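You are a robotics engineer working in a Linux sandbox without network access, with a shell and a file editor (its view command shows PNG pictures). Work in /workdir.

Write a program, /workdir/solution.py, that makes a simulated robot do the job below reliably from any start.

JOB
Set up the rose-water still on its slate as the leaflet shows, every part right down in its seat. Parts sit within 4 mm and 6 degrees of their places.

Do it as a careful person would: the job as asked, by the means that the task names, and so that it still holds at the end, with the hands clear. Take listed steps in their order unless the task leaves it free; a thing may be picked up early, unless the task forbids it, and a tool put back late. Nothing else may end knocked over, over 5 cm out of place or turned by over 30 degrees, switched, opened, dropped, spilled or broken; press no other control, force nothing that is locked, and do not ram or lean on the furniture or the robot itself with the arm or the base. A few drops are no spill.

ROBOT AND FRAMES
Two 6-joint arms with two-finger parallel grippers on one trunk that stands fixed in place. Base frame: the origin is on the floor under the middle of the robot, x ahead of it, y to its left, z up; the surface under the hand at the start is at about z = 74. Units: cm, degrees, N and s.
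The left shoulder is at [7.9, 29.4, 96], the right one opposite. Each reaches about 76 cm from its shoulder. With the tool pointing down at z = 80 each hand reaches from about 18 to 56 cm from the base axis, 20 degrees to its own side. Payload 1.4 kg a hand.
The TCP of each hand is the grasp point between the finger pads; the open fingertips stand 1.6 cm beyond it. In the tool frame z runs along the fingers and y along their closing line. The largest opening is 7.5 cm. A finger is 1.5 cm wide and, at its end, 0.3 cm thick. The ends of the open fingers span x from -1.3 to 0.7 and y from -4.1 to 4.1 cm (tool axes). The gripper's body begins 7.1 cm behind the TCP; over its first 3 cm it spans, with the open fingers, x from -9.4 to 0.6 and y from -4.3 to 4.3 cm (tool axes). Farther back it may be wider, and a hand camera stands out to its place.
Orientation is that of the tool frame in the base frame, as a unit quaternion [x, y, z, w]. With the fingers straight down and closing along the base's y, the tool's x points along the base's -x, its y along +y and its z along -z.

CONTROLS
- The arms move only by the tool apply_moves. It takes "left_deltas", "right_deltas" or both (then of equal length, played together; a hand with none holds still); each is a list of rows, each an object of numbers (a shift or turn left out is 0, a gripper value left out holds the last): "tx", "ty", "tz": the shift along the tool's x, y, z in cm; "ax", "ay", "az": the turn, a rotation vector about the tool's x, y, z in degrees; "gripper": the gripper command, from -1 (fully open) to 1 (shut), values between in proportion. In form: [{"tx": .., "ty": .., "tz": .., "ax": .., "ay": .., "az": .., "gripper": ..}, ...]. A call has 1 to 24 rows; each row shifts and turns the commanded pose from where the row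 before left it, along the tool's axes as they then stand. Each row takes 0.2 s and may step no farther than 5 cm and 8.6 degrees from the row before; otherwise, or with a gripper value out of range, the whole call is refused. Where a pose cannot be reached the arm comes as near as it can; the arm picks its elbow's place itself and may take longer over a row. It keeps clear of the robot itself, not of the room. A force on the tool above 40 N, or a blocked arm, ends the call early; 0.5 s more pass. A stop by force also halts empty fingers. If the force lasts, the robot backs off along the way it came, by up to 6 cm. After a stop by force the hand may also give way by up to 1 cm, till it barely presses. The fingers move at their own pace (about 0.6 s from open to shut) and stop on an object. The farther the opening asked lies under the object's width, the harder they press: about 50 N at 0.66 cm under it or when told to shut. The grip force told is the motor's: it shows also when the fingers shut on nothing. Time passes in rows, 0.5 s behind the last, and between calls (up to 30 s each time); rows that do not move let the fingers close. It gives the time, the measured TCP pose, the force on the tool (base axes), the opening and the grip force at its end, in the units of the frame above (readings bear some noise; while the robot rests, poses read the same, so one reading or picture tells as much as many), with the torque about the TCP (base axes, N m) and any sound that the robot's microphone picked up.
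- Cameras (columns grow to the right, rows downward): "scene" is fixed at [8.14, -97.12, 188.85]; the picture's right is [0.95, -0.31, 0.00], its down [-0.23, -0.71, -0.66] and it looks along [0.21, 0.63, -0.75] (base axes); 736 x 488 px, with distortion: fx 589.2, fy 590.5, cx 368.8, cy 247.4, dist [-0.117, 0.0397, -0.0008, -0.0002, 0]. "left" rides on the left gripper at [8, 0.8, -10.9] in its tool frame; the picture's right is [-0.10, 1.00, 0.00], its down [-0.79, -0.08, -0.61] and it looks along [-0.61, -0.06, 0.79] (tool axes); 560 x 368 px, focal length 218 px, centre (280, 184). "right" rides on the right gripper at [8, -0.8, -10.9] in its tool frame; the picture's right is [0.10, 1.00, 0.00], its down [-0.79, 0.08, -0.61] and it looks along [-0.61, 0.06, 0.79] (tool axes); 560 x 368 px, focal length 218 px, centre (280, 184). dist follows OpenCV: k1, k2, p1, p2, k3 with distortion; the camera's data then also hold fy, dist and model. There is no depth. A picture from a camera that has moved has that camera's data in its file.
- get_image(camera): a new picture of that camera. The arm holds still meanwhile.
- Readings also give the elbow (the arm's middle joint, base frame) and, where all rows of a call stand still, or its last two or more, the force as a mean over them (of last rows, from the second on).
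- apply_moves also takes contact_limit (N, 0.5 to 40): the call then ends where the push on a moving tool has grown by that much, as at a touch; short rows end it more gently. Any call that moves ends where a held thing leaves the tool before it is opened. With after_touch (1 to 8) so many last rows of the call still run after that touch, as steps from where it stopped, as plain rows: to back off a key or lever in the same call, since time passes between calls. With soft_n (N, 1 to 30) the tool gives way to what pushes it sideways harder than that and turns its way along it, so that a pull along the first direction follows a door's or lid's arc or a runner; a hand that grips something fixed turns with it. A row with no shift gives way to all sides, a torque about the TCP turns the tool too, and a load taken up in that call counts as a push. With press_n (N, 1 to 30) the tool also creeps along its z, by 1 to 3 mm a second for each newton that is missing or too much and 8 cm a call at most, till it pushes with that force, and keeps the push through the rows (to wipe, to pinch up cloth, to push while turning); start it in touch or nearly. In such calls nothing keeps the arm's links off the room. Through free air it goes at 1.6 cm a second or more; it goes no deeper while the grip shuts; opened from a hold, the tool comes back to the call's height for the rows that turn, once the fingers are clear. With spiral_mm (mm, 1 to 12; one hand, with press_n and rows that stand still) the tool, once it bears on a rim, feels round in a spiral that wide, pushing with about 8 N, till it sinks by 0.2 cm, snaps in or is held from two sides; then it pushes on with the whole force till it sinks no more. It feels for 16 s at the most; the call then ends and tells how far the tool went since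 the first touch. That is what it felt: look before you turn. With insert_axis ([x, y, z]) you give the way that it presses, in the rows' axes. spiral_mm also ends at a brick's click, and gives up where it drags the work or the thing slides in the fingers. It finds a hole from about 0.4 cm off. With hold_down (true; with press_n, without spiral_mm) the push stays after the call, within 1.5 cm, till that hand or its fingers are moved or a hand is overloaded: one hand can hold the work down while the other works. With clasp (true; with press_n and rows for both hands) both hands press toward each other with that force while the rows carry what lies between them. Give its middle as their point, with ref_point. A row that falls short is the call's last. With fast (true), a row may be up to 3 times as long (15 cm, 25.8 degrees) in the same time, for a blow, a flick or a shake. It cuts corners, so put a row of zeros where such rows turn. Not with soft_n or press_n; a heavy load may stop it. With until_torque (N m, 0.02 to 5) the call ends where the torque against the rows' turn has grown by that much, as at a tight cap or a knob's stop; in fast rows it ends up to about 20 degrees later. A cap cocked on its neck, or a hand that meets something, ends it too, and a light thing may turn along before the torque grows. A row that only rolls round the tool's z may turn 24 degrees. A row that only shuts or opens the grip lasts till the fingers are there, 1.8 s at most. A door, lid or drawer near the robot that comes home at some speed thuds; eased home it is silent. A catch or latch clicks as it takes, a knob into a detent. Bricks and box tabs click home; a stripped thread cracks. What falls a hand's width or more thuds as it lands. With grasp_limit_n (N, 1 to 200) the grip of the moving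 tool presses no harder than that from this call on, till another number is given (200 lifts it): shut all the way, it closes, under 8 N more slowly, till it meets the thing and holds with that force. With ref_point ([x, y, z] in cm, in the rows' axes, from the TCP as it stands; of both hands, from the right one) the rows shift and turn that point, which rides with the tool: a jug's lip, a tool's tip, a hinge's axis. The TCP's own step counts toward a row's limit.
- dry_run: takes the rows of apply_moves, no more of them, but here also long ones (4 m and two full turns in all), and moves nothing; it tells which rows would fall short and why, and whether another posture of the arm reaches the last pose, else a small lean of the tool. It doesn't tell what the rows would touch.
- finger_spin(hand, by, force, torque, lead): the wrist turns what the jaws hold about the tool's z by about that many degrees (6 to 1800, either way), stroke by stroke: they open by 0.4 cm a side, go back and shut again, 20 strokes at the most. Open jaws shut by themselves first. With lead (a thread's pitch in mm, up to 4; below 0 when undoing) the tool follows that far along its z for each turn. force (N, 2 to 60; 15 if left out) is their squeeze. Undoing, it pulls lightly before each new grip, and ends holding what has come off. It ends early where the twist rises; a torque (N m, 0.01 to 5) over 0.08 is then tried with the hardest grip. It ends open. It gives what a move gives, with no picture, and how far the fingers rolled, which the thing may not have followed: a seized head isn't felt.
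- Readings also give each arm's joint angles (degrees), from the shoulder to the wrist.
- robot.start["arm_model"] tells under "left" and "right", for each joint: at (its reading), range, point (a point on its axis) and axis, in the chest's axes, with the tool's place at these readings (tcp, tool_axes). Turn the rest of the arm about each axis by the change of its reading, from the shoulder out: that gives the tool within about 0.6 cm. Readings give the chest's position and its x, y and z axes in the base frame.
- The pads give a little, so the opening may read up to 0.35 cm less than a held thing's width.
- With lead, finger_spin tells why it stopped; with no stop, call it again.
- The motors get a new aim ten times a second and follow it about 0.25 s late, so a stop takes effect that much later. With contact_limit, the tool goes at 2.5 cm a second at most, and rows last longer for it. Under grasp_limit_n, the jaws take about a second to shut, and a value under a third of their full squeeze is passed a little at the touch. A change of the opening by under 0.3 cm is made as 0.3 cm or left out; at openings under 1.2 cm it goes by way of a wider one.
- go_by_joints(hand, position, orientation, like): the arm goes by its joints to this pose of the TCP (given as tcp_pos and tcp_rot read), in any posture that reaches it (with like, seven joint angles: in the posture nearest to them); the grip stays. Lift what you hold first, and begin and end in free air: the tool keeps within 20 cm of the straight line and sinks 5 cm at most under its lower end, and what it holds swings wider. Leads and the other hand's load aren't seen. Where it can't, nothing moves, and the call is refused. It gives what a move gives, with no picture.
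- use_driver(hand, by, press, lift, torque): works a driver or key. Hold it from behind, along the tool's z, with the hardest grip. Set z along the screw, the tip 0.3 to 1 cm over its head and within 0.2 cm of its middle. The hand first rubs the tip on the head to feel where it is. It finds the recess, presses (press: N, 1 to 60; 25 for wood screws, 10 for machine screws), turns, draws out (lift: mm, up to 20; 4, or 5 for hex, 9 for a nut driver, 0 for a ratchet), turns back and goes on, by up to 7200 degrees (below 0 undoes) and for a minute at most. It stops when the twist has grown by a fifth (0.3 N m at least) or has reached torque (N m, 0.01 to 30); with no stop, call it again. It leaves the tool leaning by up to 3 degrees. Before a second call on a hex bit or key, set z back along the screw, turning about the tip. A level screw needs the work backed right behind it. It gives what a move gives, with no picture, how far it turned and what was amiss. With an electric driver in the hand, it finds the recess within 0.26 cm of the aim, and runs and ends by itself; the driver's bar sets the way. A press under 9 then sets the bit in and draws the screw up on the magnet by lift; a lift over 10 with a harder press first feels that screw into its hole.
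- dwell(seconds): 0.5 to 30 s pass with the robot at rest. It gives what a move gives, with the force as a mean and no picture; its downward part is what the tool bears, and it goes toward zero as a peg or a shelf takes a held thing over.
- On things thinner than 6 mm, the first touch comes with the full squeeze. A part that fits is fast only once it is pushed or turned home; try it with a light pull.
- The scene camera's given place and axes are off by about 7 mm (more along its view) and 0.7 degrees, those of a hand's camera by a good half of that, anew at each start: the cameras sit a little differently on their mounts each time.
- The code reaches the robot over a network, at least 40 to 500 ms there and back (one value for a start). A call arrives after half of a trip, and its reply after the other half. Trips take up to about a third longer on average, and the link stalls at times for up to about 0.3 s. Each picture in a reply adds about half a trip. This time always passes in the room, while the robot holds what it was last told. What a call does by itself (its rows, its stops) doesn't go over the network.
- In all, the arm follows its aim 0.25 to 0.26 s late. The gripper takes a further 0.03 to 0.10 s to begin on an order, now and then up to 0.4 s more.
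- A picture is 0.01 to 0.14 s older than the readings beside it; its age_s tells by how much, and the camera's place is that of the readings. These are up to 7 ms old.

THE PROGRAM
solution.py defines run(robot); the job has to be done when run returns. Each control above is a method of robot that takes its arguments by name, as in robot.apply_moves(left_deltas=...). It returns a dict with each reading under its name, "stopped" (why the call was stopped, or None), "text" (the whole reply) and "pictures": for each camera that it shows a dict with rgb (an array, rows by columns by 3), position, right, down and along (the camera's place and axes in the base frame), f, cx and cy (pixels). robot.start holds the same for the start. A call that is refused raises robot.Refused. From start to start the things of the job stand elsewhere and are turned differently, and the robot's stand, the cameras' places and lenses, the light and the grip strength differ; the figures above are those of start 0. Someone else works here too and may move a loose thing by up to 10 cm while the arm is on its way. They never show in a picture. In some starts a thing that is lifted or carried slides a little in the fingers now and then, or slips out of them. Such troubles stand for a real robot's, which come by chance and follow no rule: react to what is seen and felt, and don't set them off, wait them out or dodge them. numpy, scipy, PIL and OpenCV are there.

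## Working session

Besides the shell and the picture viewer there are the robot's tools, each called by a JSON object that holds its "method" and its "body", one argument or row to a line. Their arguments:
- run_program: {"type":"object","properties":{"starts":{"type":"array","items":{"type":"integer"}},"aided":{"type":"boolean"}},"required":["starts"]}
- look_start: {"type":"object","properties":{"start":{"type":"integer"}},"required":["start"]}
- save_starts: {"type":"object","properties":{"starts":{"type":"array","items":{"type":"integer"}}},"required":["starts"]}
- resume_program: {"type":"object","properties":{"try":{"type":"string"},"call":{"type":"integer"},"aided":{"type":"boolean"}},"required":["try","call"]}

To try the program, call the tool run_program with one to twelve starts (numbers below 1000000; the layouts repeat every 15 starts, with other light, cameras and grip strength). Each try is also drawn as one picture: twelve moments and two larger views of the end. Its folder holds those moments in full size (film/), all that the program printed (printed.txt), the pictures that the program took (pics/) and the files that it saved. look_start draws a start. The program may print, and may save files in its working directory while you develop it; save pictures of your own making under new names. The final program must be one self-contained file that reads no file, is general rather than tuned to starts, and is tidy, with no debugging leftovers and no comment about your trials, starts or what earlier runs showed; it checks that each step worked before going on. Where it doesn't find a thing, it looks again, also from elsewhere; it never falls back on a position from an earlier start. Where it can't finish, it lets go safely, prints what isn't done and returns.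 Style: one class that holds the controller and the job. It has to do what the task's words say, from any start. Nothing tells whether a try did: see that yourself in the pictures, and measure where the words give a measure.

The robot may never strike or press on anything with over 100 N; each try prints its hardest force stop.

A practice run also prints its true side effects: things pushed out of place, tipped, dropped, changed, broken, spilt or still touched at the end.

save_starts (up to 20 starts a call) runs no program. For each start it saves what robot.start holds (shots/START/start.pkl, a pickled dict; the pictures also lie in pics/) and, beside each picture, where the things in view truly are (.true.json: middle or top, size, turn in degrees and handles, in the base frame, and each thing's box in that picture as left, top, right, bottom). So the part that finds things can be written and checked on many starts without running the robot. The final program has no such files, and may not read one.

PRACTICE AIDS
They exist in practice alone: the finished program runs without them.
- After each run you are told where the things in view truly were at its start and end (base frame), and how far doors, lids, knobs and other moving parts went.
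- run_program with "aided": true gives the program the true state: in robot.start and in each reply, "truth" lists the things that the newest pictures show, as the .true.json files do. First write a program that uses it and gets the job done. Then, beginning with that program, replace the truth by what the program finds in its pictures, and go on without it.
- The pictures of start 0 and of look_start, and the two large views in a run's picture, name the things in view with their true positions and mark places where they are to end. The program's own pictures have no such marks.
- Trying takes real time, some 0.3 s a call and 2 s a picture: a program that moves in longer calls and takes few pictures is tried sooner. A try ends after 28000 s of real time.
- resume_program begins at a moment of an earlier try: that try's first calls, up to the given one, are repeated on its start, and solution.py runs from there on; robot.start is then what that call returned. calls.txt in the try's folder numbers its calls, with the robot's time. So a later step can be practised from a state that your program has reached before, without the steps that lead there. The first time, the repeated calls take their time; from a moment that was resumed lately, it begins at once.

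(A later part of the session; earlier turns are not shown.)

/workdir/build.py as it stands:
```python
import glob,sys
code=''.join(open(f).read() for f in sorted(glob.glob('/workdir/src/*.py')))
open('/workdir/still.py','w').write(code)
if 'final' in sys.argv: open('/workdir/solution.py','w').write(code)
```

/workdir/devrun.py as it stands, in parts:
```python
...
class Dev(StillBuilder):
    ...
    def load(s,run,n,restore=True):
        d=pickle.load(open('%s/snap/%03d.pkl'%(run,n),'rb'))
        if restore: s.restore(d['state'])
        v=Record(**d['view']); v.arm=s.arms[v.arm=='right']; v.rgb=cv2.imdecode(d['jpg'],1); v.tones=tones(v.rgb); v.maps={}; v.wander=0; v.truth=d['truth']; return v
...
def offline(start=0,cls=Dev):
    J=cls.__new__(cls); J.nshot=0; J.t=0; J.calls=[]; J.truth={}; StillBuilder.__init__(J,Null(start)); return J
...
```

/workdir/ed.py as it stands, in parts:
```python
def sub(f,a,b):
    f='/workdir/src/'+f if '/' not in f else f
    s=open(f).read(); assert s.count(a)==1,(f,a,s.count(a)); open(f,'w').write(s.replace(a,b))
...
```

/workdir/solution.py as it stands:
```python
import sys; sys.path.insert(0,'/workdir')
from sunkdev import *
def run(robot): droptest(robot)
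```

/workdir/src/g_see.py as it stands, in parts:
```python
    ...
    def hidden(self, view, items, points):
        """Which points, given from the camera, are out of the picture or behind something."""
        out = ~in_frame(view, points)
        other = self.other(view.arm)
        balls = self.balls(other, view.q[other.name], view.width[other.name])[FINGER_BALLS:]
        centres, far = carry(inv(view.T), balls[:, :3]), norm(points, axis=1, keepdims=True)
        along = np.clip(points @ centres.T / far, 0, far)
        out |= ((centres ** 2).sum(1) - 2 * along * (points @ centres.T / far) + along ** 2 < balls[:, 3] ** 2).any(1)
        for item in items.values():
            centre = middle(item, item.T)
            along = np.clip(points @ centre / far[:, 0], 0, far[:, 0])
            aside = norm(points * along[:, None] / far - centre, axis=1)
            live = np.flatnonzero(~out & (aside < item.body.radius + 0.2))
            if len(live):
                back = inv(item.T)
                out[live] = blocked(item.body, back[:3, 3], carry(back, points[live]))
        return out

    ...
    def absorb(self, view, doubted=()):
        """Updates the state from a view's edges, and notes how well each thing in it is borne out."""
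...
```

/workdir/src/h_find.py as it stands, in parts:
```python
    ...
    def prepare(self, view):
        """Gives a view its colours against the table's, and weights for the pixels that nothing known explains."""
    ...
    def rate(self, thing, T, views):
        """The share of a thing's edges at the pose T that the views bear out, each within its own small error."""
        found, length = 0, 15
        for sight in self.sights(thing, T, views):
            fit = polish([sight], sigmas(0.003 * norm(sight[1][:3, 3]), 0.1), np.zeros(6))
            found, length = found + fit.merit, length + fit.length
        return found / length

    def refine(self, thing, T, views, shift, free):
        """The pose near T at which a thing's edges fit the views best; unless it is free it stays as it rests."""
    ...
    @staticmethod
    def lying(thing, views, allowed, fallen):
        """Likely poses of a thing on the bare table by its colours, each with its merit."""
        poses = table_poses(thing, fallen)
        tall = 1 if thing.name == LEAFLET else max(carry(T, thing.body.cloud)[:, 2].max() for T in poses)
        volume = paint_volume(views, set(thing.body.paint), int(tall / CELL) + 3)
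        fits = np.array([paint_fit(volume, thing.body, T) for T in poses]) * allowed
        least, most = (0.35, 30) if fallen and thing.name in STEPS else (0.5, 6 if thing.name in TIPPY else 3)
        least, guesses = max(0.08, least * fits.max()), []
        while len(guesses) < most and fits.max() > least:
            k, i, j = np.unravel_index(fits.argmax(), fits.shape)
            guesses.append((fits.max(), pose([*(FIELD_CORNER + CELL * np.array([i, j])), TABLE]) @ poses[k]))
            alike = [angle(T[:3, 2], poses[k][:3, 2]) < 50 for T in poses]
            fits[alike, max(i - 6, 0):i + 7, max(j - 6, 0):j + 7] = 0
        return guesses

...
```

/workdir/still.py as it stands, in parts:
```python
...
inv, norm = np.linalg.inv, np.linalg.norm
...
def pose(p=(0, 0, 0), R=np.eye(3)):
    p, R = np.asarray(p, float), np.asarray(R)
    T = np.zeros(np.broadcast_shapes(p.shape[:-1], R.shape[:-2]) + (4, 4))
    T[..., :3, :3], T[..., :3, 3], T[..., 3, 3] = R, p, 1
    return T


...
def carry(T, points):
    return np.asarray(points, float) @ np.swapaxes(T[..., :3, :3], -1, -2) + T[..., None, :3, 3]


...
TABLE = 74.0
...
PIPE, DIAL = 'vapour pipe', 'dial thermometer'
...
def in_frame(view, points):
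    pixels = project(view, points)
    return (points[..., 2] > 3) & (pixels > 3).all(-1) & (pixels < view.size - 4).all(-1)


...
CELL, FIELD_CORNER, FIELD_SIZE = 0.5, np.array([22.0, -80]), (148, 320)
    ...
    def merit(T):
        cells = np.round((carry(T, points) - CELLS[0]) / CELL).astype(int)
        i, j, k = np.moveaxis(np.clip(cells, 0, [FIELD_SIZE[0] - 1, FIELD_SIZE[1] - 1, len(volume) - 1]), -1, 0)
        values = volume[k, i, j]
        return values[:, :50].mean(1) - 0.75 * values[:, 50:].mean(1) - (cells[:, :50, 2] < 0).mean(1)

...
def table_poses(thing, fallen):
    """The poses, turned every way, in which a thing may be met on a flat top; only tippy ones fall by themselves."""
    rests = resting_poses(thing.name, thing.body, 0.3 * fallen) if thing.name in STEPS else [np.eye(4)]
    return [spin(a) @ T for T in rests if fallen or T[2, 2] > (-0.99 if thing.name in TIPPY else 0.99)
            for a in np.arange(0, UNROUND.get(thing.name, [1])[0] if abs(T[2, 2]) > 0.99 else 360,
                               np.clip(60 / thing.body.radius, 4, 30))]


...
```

{"method": "run_program", "body": {
  "starts": [141,142,143,144,148,152],
  "aided": true
}}

```text
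start 141: the program ran to its end; ended at 131 s after 54 calls; force stops 0; side effects: still gauge does not stay where it was left; picture: runs/059_start141/film.png
truly, at the start (base frame, cm): spirit burner middle [41.7, 10.6, 75.6], turned 176.0 degrees; wick holder middle [61.8, -27.0, 77.9], turned -90.0 degrees; black stove ring middle [59.1, 24.1, 78.0], turned -122.0 degrees; copper boiler middle [40.2, 33.6, 78.4], turned -1.0 degrees; petal sieve middle [60.9, 43.0, 75.4], turned -109.0 degrees; petal column middle [69.3, 5.0, 76.9], turned 83.0 degrees; copper helmet middle [44.1, 19.9, 77.4], turned -91.0 degrees; receiving bottle middle [48.9, -26.0, 77.3], turned 41.0 degrees; steel drip cone middle [70.0, -12.1, 75.9], turned 143.0 degrees; black tripod middle [46.0, -53.9, 79.9], turned 40.0 degrees; cooler pot middle [32.8, -30.5, 77.8], turned 11.0 degrees; cooling coil middle [73.4, -42.5, 79.9], turned 117.0 degrees; vapour pipe middle [34.6, -7.8, 79.7], turned -87.0 degrees; dial thermometer middle [54.8, -36.6, 75.5], turned 32.0 degrees; drilled rest middle [61.8, -36.7, 75.7], turned -90.0 degrees
truly, at the end (base frame, cm): spirit burner middle [41.7, 10.6, 75.6], turned 176.0 degrees; wick holder middle [61.8, -27.0, 77.9], turned -90.0 degrees; black stove ring middle [59.1, 24.1, 78.0], turned -122.0 degrees; copper boiler middle [40.2, 33.6, 78.4], turned -1.0 degrees; petal sieve middle [60.9, 43.0, 75.4], turned -109.0 degrees; petal column middle [69.3, 5.0, 76.9], turned 83.0 degrees; copper helmet middle [44.1, 19.9, 77.4], turned -91.0 degrees; receiving bottle middle [48.9, -26.0, 77.3], turned 41.0 degrees; steel drip cone middle [70.0, -12.1, 75.9], turned 143.0 degrees; black tripod middle [46.0, -53.9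, 79.9], turned 40.0 degrees; cooler pot middle [32.8, -30.5, 77.8], turned 11.0 degrees; cooling coil middle [73.4, -42.5, 79.9], turned 117.0 degrees; vapour pipe middle [34.6, -7.8, 79.7], turned -87.0 degrees; dial thermometer middle [55.7, -35.7, 73.0], turned 32.0 degrees; drilled rest middle [61.8, -36.7, 75.7], turned -90.0 degrees; slate base middle [54.8, -5.0, 75.3], turned -90.0 degrees
look 19
4.5 125.0 {'name': 'dial thermometer', 'centre': [55.3, -35.9, 73.0], 'size': [3.5, 3.5, 3.1], 'yaw': 32.0, 'tilt': 0, 'foot_top_z': [71.4, 74.6]}
4.5 130.8 {'name': 'dial thermometer', 'centre': [55.6, -35.7, 73.0], 'size': [3.5, 3.5, 3.1], 'yaw': 32.0, 'tilt': 0, 'foot_top_z': [71.5, 74.6]}

start 142: the program ran to its end; ended at 126 s after 52 calls; force stops 0; side effects: none; picture: runs/059_start142/film.png
truly, at the start (base frame, cm): spirit burner middle [36.0, 17.9, 75.6], turned 101.0 degrees; wick holder middle [61.8, -27.0, 77.9], turned -90.0 degrees; black stove ring middle [62.7, 22.6, 78.0], turned -140.0 degrees; copper boiler middle [48.3, 47.3, 78.4], turned 175.0 degrees; petal sieve middle [48.4, 21.5, 75.4], turned -95.0 degrees; petal column middle [66.9, 42.1, 76.9], turned -106.0 degrees; copper helmet middle [37.7, 31.0, 77.4], turned 159.0 degrees; receiving bottle middle [40.7, -20.1, 77.3], turned -20.0 degrees; steel drip cone middle [70.8, -25.3, 75.9], turned 109.0 degrees; black tripod middle [49.2, -45.7, 79.9], turned 29.0 degrees; cooler pot middle [47.2, -31.6, 77.8], turned -72.0 degrees; cooling coil middle [72.1, -51.0, 79.9], turned 27.0 degrees; vapour pipe middle [35.9, -3.9, 79.7], turned -77.0 degrees; dial thermometer middle [33.4, -33.7, 75.5], turned 46.0 degrees; drilled rest middle [61.8, -36.7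, 75.7], turned -90.0 degrees
truly, at the end (base frame, cm): spirit burner middle [36.0, 17.9, 75.6], turned 101.0 degrees; wick holder middle [61.8, -27.0, 77.9], turned -90.0 degrees; black stove ring middle [62.7, 22.6, 78.0], turned -140.0 degrees; copper boiler middle [48.3, 47.3, 78.4], turned 175.0 degrees; petal sieve middle [48.4, 21.5, 75.4], turned -95.0 degrees; petal column middle [66.9, 42.1, 76.9], turned -106.0 degrees; copper helmet middle [37.7, 31.0, 77.4], turned 159.0 degrees; receiving bottle middle [40.7, -20.1, 77.3], turned -20.0 degrees; steel drip cone middle [70.8, -25.3, 75.9], turned 109.0 degrees; black tripod middle [49.2, -45.7, 79.9], turned 29.0 degrees; cooler pot middle [47.2, -31.6, 77.8], turned -72.0 degrees; cooling coil middle [72.1, -51.0, 79.9], turned 27.0 degrees; vapour pipe middle [35.9, -3.9, 79.7], turned -77.0 degrees; dial thermometer middle [34.4, -33.1, 73.0], turned 48.0 degrees; drilled rest middle [61.8, -36.7, 75.7], turned -90.0 degrees; stepped rest middle [35.9, -3.9, 77.4], turned -77.0 degrees
look 18
5 120.0 {'name': 'dial thermometer', 'centre': [34.1, -33.3, 73.0], 'size': [3.5, 3.5, 3.1], 'yaw': 47.0, 'tilt': 0, 'foot_top_z': [71.5, 74.6]}
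5 125.5 {'name': 'dial thermometer', 'centre': [34.4, -33.1, 73.0], 'size': [3.5, 3.5, 3.1], 'yaw': 48.0, 'tilt': 0, 'foot_top_z': [71.5, 74.6]}

start 143: the program ran to its end; ended at 175 s after 57 calls; force stops 0; side effects: none; picture: runs/059_start143/film.png
truly, at the start (base frame, cm): spirit burner middle [40.0, 17.7, 75.6], turned -115.0 degrees; wick holder middle [73.6, -22.6, 77.9], turned -101.0 degrees; black stove ring middle [69.1, 25.7, 78.0], turned -68.0 degrees; copper boiler middle [52.4, 43.4, 78.4], turned -86.0 degrees; petal sieve middle [53.7, 22.3, 75.4], turned 174.0 degrees; petal column middle [39.8, 42.3, 76.9], turned -164.0 degrees; copper helmet middle [40.2, 27.4, 77.4], turned -82.0 degrees; receiving bottle middle [39.4, -19.1, 77.3], turned 116.0 degrees; steel drip cone middle [76.1, -39.6, 75.3], turned 71.0 degrees; black tripod middle [46.0, -44.9, 79.9], turned 84.0 degrees; cooler pot middle [44.1, -30.1, 77.8], turned -76.0 degrees; cooling coil middle [59.0, -48.0, 79.9], turned -99.0 degrees; vapour pipe middle [40.0, 0.5, 79.7], turned -86.0 degrees; dial thermometer middle [48.5, -10.5, 75.5], turned 76.0 degrees; stepped rest middle [40.0, 0.5, 77.4], turned -86.0 degrees; slate base middle [59.8, 0.0, 75.3], turned -90.0 degrees
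truly, at the end (base frame, cm): spirit burner middle [40.0, 17.7, 75.6], turned -115.0 degrees; wick holder middle [73.6, -22.6, 77.9], turned -101.0 degrees; black stove ring middle [69.1, 25.7, 78.0], turned -68.0 degrees; copper boiler middle [52.4, 43.4, 78.4], turned -86.0 degrees; petal sieve middle [53.7, 22.3, 75.4], turned 174.0 degrees; petal column middle [39.8, 42.3, 76.9], turned -164.0 degrees; copper helmet middle [40.2, 27.4, 77.4], turned -82.0 degrees; receiving bottle middle [39.4, -19.1, 77.3], turned 116.0 degrees; steel drip cone middle [76.1, -39.6, 75.3], turned 71.0 degrees; black tripod middle [46.0, -44.9, 79.9], turned 84.0 degrees; cooler pot middle [44.1, -30.1, 77.8], turned -76.0 degrees; cooling coil middle [59.0, -48.0, 79.9], turned -99.0 degrees; vapour pipe middle [40.0, 0.5, 79.7], turned -86.0 degrees; dial thermometer middle [49.0, -8.8, 73.0], turned 77.0 degrees; stepped rest middle [40.0, 0.5, 77.4], turned -86.0 degrees; slate base middle [59.8, 0.0, 75.3], turned -90.0 degrees
look 20
6 168.9 {'name': 'dial thermometer', 'centre': [48.9, -9.3, 73.0], 'size': [3.5, 3.5, 3.1], 'yaw': 77.0, 'tilt': 0, 'foot_top_z': [71.5, 74.6]}
6 174.2 {'name': 'dial thermometer', 'centre': [49.0, -8.8, 73.0], 'size': [3.5, 3.5, 3.1], 'yaw': 77.0, 'tilt': 0, 'foot_top_z': [71.5, 74.6]}

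start 144: the program ran to its end; ended at 123 s after 54 calls; force stops 0; side effects: none; picture: runs/059_start144/film.png
truly, at the start (base frame, cm): spirit burner middle [46.1, 14.9, 75.6], turned -92.0 degrees; wick holder middle [68.1, -25.0, 77.9], turned -79.0 degrees; black stove ring middle [67.1, 22.4, 78.0], turned -86.0 degrees; copper boiler middle [49.2, 39.2, 78.4], turned -41.0 degrees; petal sieve middle [55.6, 16.5, 75.4], turned 7.0 degrees; petal column middle [73.8, 35.6, 76.9], turned -179.0 degrees; copper helmet middle [43.9, 23.6, 77.4], turned -92.0 degrees; receiving bottle middle [44.1, -18.9, 77.3], turned -12.0 degrees; steel drip cone middle [52.5, -30.7, 75.9], turned -9.0 degrees; black tripod middle [52.9, -46.1, 79.9], turned 32.0 degrees; cooler pot middle [38.0, -36.9, 77.8], turned 131.0 degrees; cooling coil middle [72.1, -55.7, 79.9], turned 94.0 degrees; vapour pipe middle [44.2, -1.1, 79.7], turned -68.0 degrees; dial thermometer middle [51.4, -23.7, 75.5], turned -59.0 degrees
truly, at the end (base frame, cm): spirit burner middle [46.1, 14.9, 75.6], turned -92.0 degrees; wick holder middle [68.1, -25.0, 77.9], turned -79.0 degrees; black stove ring middle [67.1, 22.4, 78.0], turned -86.0 degrees; copper boiler middle [49.2, 39.2, 78.4], turned -41.0 degrees; petal sieve middle [55.6, 16.5, 75.4], turned 7.0 degrees; petal column middle [73.8, 35.6, 76.9], turned -179.0 degrees; copper helmet middle [43.9, 23.6, 77.4], turned -92.0 degrees; receiving bottle middle [44.1, -18.9, 77.3], turned -12.0 degrees; steel drip cone middle [52.5, -30.7, 75.9], turned -9.0 degrees; black tripod middle [52.9, -46.1, 79.9], turned 32.0 degrees; cooler pot middle [38.0, -36.9, 77.8], turned 131.0 degrees; cooling coil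 middle [72.1, -55.7, 79.9], turned 94.0 degrees; vapour pipe middle [44.2, -1.1, 79.7], turned -68.0 degrees; dial thermometer middle [51.3, -23.7, 75.5], turned -59.0 degrees; slate base middle [59.8, -5.0, 75.3], turned -90.0 degrees; stepped rest middle [44.2, -1.1, 77.4], turned -68.0 degrees
look 19
3 117.0 {'name': 'dial thermometer', 'centre': [51.3, -23.7, 75.5], 'size': [3.5, 3.5, 3.1], 'yaw': -59.0, 'tilt': 0, 'foot_top_z': [74.0, 77.1]}
3 122.3 {'name': 'dial thermometer', 'centre': [51.3, -23.7, 75.5], 'size': [3.5, 3.5, 3.1], 'yaw': -59.0, 'tilt': 0, 'foot_top_z': [74.0, 77.1]}

start 148: the program ran to its end; ended at 130 s after 54 calls; force stops 0; side effects: none; picture: runs/059_start148/film.png
truly, at the start (base frame, cm): spirit burner middle [35.6, 22.2, 75.6], turned 54.0 degrees; wick holder middle [61.1, -17.0, 77.9], turned -88.0 degrees; black stove ring middle [59.9, 31.2, 78.0], turned -94.0 degrees; copper boiler middle [47.7, 51.9, 78.4], turned -36.0 degrees; petal sieve middle [48.5, 28.9, 75.4], turned 66.0 degrees; petal column middle [79.6, 32.8, 76.9], turned 148.0 degrees; copper helmet middle [37.1, 33.4, 77.4], turned -110.0 degrees; receiving bottle middle [41.1, -23.3, 77.3], turned 6.0 degrees; steel drip cone middle [36.8, -16.8, 75.9], turned -128.0 degrees; black tripod middle [49.0, -35.9, 79.9], turned -82.0 degrees; cooler pot middle [50.7, -21.9, 77.8], turned 14.0 degrees; cooling coil middle [77.6, -27.4, 79.9], turned -33.0 degrees; vapour pipe middle [35.7, 3.2, 79.7], turned -75.0 degrees; dial thermometer middle [38.5, -33.0, 75.5], turned 95.0 degrees; stepped rest middle [35.7, 3.2, 77.4], turned -75.0 degrees; slate base middle [54.8, 5.0, 75.3], turned -90.0 degrees
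truly, at the end (base frame, cm): spirit burner middle [35.6, 22.2, 75.6], turned 54.0 degrees; wick holder middle [61.1, -17.0, 77.9], turned -88.0 degrees; black stove ring middle [59.9, 31.2, 78.0], turned -94.0 degrees; copper boiler middle [47.7, 51.9, 78.4], turned -36.0 degrees; petal sieve middle [48.5, 28.9, 75.4], turned 66.0 degrees; petal column middle [79.6, 32.8, 76.9], turned 148.0 degrees; copper helmet middle [37.1, 33.4, 77.4], turned -110.0 degrees; receiving bottle middle [41.1, -23.3, 77.3], turned 6.0 degrees; steel drip cone middle [36.8, -16.8, 75.9], turned -128.0 degrees; black tripod middle [49.0, -35.9, 79.9], turned -82.0 degrees; cooler pot middle [50.7, -21.9, 77.8], turned 14.0 degrees; cooling coil middle [77.6, -27.4, 79.9], turned -33.0 degrees; vapour pipe middle [35.7, 3.2, 79.7], turned -75.0 degrees; dial thermometer middle [38.7, -33.0, 75.5], turned 95.0 degrees; drilled rest middle [61.5, -26.8, 75.7], turned -88.0 degrees; stepped rest middle [35.7, 3.2, 77.4], turned -75.0 degrees
look 19
5 123.6 {'name': 'dial thermometer', 'centre': [38.7, -33.0, 75.5], 'size': [3.5, 3.5, 3.1], 'yaw': 95.0, 'tilt': 0, 'foot_top_z': [74.0, 77.1]}
5 129.6 {'name': 'dial thermometer', 'centre': [38.7, -33.0, 75.5], 'size': [3.5, 3.5, 3.1], 'yaw': 95.0, 'tilt': 0, 'foot_top_z': [74.0, 77.1]}

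start 152: the program crashed; ended at 61 s after 32 calls; force stops 0; side effects: none; picture: runs/059_start152/film.png
truly, at the start (base frame, cm): spirit burner middle [37.9, 6.1, 75.6], turned -25.0 degrees; wick holder middle [66.8, -32.0, 77.9], turned -90.0 degrees; black stove ring middle [67.0, 13.6, 78.0], turned -14.0 degrees; copper boiler middle [41.1, 33.5, 78.4], turned 150.0 degrees; petal sieve middle [50.7, 13.7, 75.4], turned 89.0 degrees; petal column middle [59.1, 30.0, 76.9], turned -16.0 degrees; copper helmet middle [39.4, 15.6, 77.4], turned -81.0 degrees; receiving bottle middle [39.2, -31.1, 77.3], turned 178.0 degrees; steel drip cone middle [73.1, -25.1, 75.9], turned -27.0 degrees; black tripod middle [46.2, -49.0, 79.9], turned -87.0 degrees; cooler pot middle [50.3, -34.1, 77.8], turned 53.0 degrees; cooling coil middle [59.0, -60.6, 79.9], turned -142.0 degrees; vapour pipe middle [40.5, -9.6, 79.7], turned -104.0 degrees; dial thermometer middle [62.0, -48.7, 75.0], turned 127.0 degrees; stepped rest middle [40.5, -9.7, 77.4], turned -104.0 degrees; slate base middle [59.8, -10.0, 75.3], turned -90.0 degrees
truly, at the end (base frame, cm): spirit burner middle [37.9, 6.1, 75.6], turned -25.0 degrees; wick holder middle [66.8, -32.0, 77.9], turned -90.0 degrees; black stove ring middle [67.0, 13.6, 78.0], turned -14.0 degrees; copper boiler middle [41.1, 33.5, 78.4], turned 150.0 degrees; petal sieve middle [50.7, 13.7, 75.4], turned 89.0 degrees; petal column middle [59.1, 30.0, 76.9], turned -16.0 degrees; copper helmet middle [39.4, 15.6, 77.4], turned -81.0 degrees; receiving bottle middle [39.2, -31.1, 77.3], turned 178.0 degrees; steel drip cone middle [73.1, -25.1, 75.9], turned -27.0 degrees; black tripod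 middle [46.2, -49.0, 79.9], turned -87.0 degrees; cooler pot middle [50.3, -34.1, 77.8], turned 53.0 degrees; cooling coil middle [59.0, -60.6, 79.9], turned -142.0 degrees; vapour pipe middle [40.5, -9.6, 79.7], turned -104.0 degrees; dial thermometer middle [62.0, -48.7, 75.0], turned 127.0 degrees; stepped rest middle [40.5, -9.7, 77.4], turned -104.0 degrees; slate base middle [59.8, -10.0, 75.3], turned -90.0 degrees
Traceback (most recent call last):
  File "solution.py", line 3, in run
    def run(robot): droptest(robot)
                    ~~~~~~~~^^^^^^^
  File "/workdir/sunkdev.py", line 53, in droptest
    let_fall(J,th,h); p=J.place(th)[:3,3]; J.hand_over(th,None); J.lose(th); J.truth.pop(DIAL,None); J.look(J.arms[1]); print('look',J.nshot)
    ~~~~~~~~^^^^^^^^
  File "/workdir/sunkdev.py", line 48, in let_fall
    p=J.staging(th,J.world(),J.world_before(DIAL)) or J.seating(th,th.T,LIFT); a=p.arm
                                                                                 ^^^^^
AttributeError: 'NoneType' object has no attribute 'arm'
```

```bash
cd /workdir && cat ed.py && python3 - <<'E'
from ed import sub
sub('g_see.py','''        """Which points, given from the camera, are out of the picture or behind something."""
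        out = ~in_frame(view, points)
''','''        """Which points, given from the camera, are out of the picture, under the table's top or behind something."""
        out = ~in_frame(view, points) | (carry(view.T, points)[:, 2] < TABLE - 0.3)
''')
sub('h_find.py','''    def lying(thing, views, allowed, fallen):
        """Likely poses of a thing on the bare table by its colours, each with its merit."""
        poses = table_poses(thing, fallen)
''','''    def lying(thing, views, allowed, fallen, only=None):
        """Likely poses of a thing on the bare table by its colours, each with its merit."""
        poses = only or table_poses(thing, fallen)
''')
E
python3 build.py; cat > t_stuck.py <<'E'
from devrun import *
STUCK=pose(-2.55*Z)
for run,ns in (('059_start141',range(19,23)),('059_start142',range(18,22)),('059_start143',range(20,24)),('059_start144',range(19,23)),('059_start148',range(19,23)),('057_start128',range(1,9))):
    J=offline(int(run.split('start')[1])%15); dial=J.things[DIAL]
    for n in ns:
        try: v=J.load('runs/'+run,n)
        except FileNotFoundError: continue
        J.absorb(v); t=time.time()
        try: J.prepare(v)
        except Exception as e: print(e); continue
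        out=[]
        for P in (STUCK,np.eye(4)):
            g=J.lying(dial,[v],(J.inland>1.2).reshape(FIELD_SIZE),False,[P])
            Ts=[J.refine(dial,T,[v],.8,False) for _,T in g]; r=[J.rate(dial,T,[v]) for T in Ts]
            if r: k=np.argmax(r); out.append('%d/%d m%.2f %.2f %s'%(k,len(r),g[k][0],r[k],Ts[k][:3,3]))
        tr=[o['centre'] for o in v.truth if o['name']==DIAL]
        print(run,n,tr,'far %.0f'%(norm(v.T[:3,3]-tr[0]) if tr else 0),*out,'%.1fs'%(time.time()-t),sep=' | ')
E
python3 t_stuck.py
```

```text
def sub(f,a,b):
    f='/workdir/src/'+f if '/' not in f else f
    s=open(f).read(); assert s.count(a)==1,(f,a,s.count(a)); open(f,'w').write(s.replace(a,b))
def between(f,a,b,new):
    "replace from the start of a up to (not including) b"
    f='/workdir/src/'+f if '/' not in f else f
    s=open(f).read(); i=s.index(a); j=s.index(b,i+1) if b else len(s); open(f,'w').write(s[:i]+new+s[j:])
059_start141 | 19 | [[54.9, -36.2, 73.0]] | far 18 | 0/2 m0.54 0.49 [ 55.18 -36.04  71.31] | 1/2 m0.23 0.28 [ 62.71 -13.97  74.03] | 0.3s
059_start141 | 20 | [[55.3, -35.9, 73.0]] | far 32 | 0/1 m0.50 0.35 [ 55.27 -35.68  71.43] | 0/1 m0.40 0.29 [ 53.57 -35.68  73.93] | 0.2s
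059_start141 | 21 | [[55.5, -35.9, 73.0]] | far 32 | 0/1 m0.47 0.36 [ 55.43 -35.74  71.43] | 0/1 m0.39 0.30 [ 53.68 -35.72  73.94] | 0.2s
059_start141 | 22 | [[55.6, -35.7, 73.0]] | far 32 | 0/2 m0.48 0.37 [ 55.61 -35.46  71.44] | 0/3 m0.37 0.32 [ 54.51 -34.3   73.92] | 0.3s
059_start142 | 18 | [[33.9, -33.5, 73.0]] | far 19 | 0/6 m0.44 0.47 [ 34.3  -33.46  71.52] | 4/6 m0.33 0.24 [62.11 -4.31 74.13] | 0.7s
059_start142 | 19 | [[34.1, -33.3, 73.0]] | far 32 | 0/6 m0.42 0.35 [ 34.51 -33.33  71.47] | 3/6 m0.27 0.28 [ 32.91 -33.    73.93] | 0.6s
059_start142 | 20 | [[34.1, -33.3, 73.0]] | far 31 | 0/6 m0.39 0.34 [ 34.55 -33.35  71.47] | 4/6 m0.27 0.09 [63.45  8.2  73.95] | 0.7s
059_start142 | 21 | [[34.4, -33.1, 73.0]] | far 32 | 0/4 m0.47 0.35 [ 34.79 -33.15  71.47] | 0/6 m0.32 0.32 [ 33.38 -34.17  73.94] | 0.5s
059_start143 | 20 | [[48.8, -10.1, 73.0]] | far 54 | 0/1 m0.45 0.36 [49.43 -9.8  71.42] | 0/1 m0.33 0.30 [ 47.24 -11.92  73.93] | 0.2s
059_start143 | 21 | [[48.9, -9.3, 73.0]] | far 32 | 0/1 m0.45 0.36 [49.43 -8.99 71.44] | 0/1 m0.37 0.29 [47.9  -9.78 73.93] | 0.2s
059_start143 | 22 | [[48.9, -9.0, 73.0]] | far 32 | 0/1 m0.44 0.37 [49.39 -8.79 71.44] | 0/1 m0.34 0.30 [47.86 -9.62 73.93] | 0.3s
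059_start143 | 23 | [[49.0, -8.8, 73.0]] | far 31 | 0/1 m0.46 0.38 [49.5  -8.55 71.44] | 0/2 m0.35 0.32 [47.98 -8.03 73.93] | 0.3s
059_start144 | 19 | [[51.3, -23.7, 75.5]] | far 17 | 0/1 m0.53 0.24 [ 54.37 -22.42  71.44] | 0/1 m0.41 0.47 [ 50.91 -23.25  73.95] | 0.3s
059_start144 | 20 | [[51.3, -23.7, 75.5]] | far 30 | 0/1 m0.51 0.31 [ 52.52 -22.82  71.49] | 0/1 m0.43 0.34 [ 50.84 -23.22  73.96] | 0.2s
059_start144 | 21 | [[51.3, -23.7, 75.5]] | far 31 | 0/1 m0.51 0.30 [ 52.47 -22.83  71.49] | 0/1 m0.44 0.32 [ 50.8  -23.25  73.96] | 0.3s
059_start144 | 22 | [[51.3, -23.7, 75.5]] | far 31 | 0/1 m0.51 0.30 [ 52.26 -24.33  71.5 ] | 0/1 m0.46 0.36 [ 50.8  -23.35  73.97] | 0.2s
059_start148 | 19 | [[38.7, -33.0, 75.5]] | far 16 | 2/3 m0.29 0.21 [70.64 13.46 71.47] | 0/1 m0.46 0.48 [ 38.16 -32.78  73.96] | 0.3s
059_start148 | 20 | [[38.7, -33.0, 75.5]] | far 29 | 0/1 m0.55 0.23 [ 39.73 -32.82  71.51] | 0/1 m0.49 0.35 [ 38.07 -32.8   73.96] | 0.2s
059_start148 | 21 | [[38.7, -33.0, 75.5]] | far 29 | 0/1 m0.56 0.25 [ 39.71 -32.82  71.5 ] | 0/1 m0.48 0.37 [ 38.08 -32.81  73.95] | 0.3s
059_start148 | 22 | [[38.7, -33.0, 75.5]] | far 29 | 0/1 m0.54 0.22 [ 39.16 -34.1   71.48] | 0/1 m0.49 0.37 [ 38.09 -32.81  73.97] | 0.2s
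057_start128 | 1 | [[48.8, -8.8, 73.0]] | far 20 | 0/6 m0.19 0.21 [69.33  0.46 71.34] | 0/1 m0.12 0.23 [62.73 -5.64 73.88] | 0.3s
057_start128 | 2 | [[48.8, -8.2, 73.0]] | far 66 | 1/6 m0.11 0.12 [80.3   6.54 71.5 ] | 0/2 m0.09 0.15 [51.46 13.76 73.99] | 0.4s
057_start128 | 3 | [[49.0, -6.7, 73.0]] | far 30 | 0/1 m0.42 0.37 [49.04 -6.72 71.42] | 0/1 m0.33 0.30 [47.32 -7.46 73.89] | 0.2s
057_start128 | 4 | [[49.0, -6.5, 73.0]] | far 30 | 0/2 m0.41 0.37 [48.97 -6.49 71.42] | 0/1 m0.32 0.28 [48.41 -8.31 73.92] | 0.3s
057_start128 | 5 | [[49.0, -6.0, 73.0]] | far 30 | 0/1 m0.48 0.39 [49.05 -6.04 71.43] | 0/1 m0.35 0.31 [47.3  -5.36 73.89] | 0.2s
057_start128 | 6 | [[49.1, -4.2, 73.0]] | far 17 | 0/1 m0.58 0.52 [49.43 -4.1  71.34] | 1/3 m0.17 0.25 [50.98  9.45 73.86] | 0.3s
057_start128 | 7 | [[49.1, -4.1, 73.0]] | far 16 | 0/1 m0.61 0.45 [49.55 -3.88 71.37] | 0/4 m0.18 0.31 [48.33  5.71 73.74] | 0.4s
057_start128 | 8 | [[49.1, -3.8, 73.0]] | far 15 | 0/1 m0.42 0.25 [52.79 -2.68 71.46] | 2/6 m0.09 0.37 [ 52.12 -14.28  74.25] | 0.5s
```

```bash
cd /workdir && ls && wc -l final_053.py solution.py && diff -r src old/src_ctx14
```

```text
__pycache__
ba.py
build.py
calib.py
cams005.pkl
colours.pkl
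dev.py
devjob.py
devrun.py
e1.py
ed.py
ex1.py
exlib.py
exp.py
final_048.py
final_051.py
final_053.py
geo.py
guard.pkl
hid.py
kin.py
l0
l1
lay.py
models0.py
models1.py
o0.txt
o1.txt
o2.txt
old
pics
pl.py
poses005.pkl
runs
sheet.py
shots
sm.py
solution.py
src
start0
still.py
sunkdev.py
t1.out
t1.py
t10.py
t11.py
t12.py
t13.py
t14.py
t15.py
t16.py
t17.py
t18.py
t19.py
t2.py
t20.py
t21.py
t22.py
t23.py
t24.py
t25.py
t26.py
t27.py
t28.py
t29.py
t3.py
t30.py
t31.py
t32.py
t33.py
t34.py
t35.py
t36.py
t37.py
t38.py
t39.py
t4.py
t40.py
t41.py
t42.py
t43.py
t44.py
t45.py
t46.py
t47.py
t48.py
t49.py
t5.py
t50.py
t51.py
t52.py
t53.py
t54.py
t55.py
t56.py
t57.py
t58.py
t59.py
t6.py
t60.py
t61.py
t62.py
t63.py
t64.py
t65.py
t66.py
t67.py
t68.py
t7.py
t70.py
t71.py
t72.py
t73.py
t74.py
t75.py
t76.py
t8.py
t80.py
t81.py
t82.py
t83.py
t84.py
t85.py
t86.py
t9.py
t_stuck.py
unused.py
v
vw.py
  2416 final_053.py
     3 solution.py
  2419 total
diff -r src/g_see.py old/src_ctx14/g_see.py
31,32c31,32
<         """Which points, given from the camera, are out of the picture, under the table's top or behind something."""
<         out = ~in_frame(view, points) | (carry(view.T, points)[:, 2] < TABLE - 0.3)
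---
>         """Which points, given from the camera, are out of the picture or behind something."""
>         out = ~in_frame(view, points)
diff -r src/h_find.py old/src_ctx14/h_find.py
66c66
<     def lying(thing, views, allowed, fallen, only=None):
---
>     def lying(thing, views, allowed, fallen):
68c68
<         poses = only or table_poses(thing, fallen)
---
>         poses = table_poses(thing, fallen)
```

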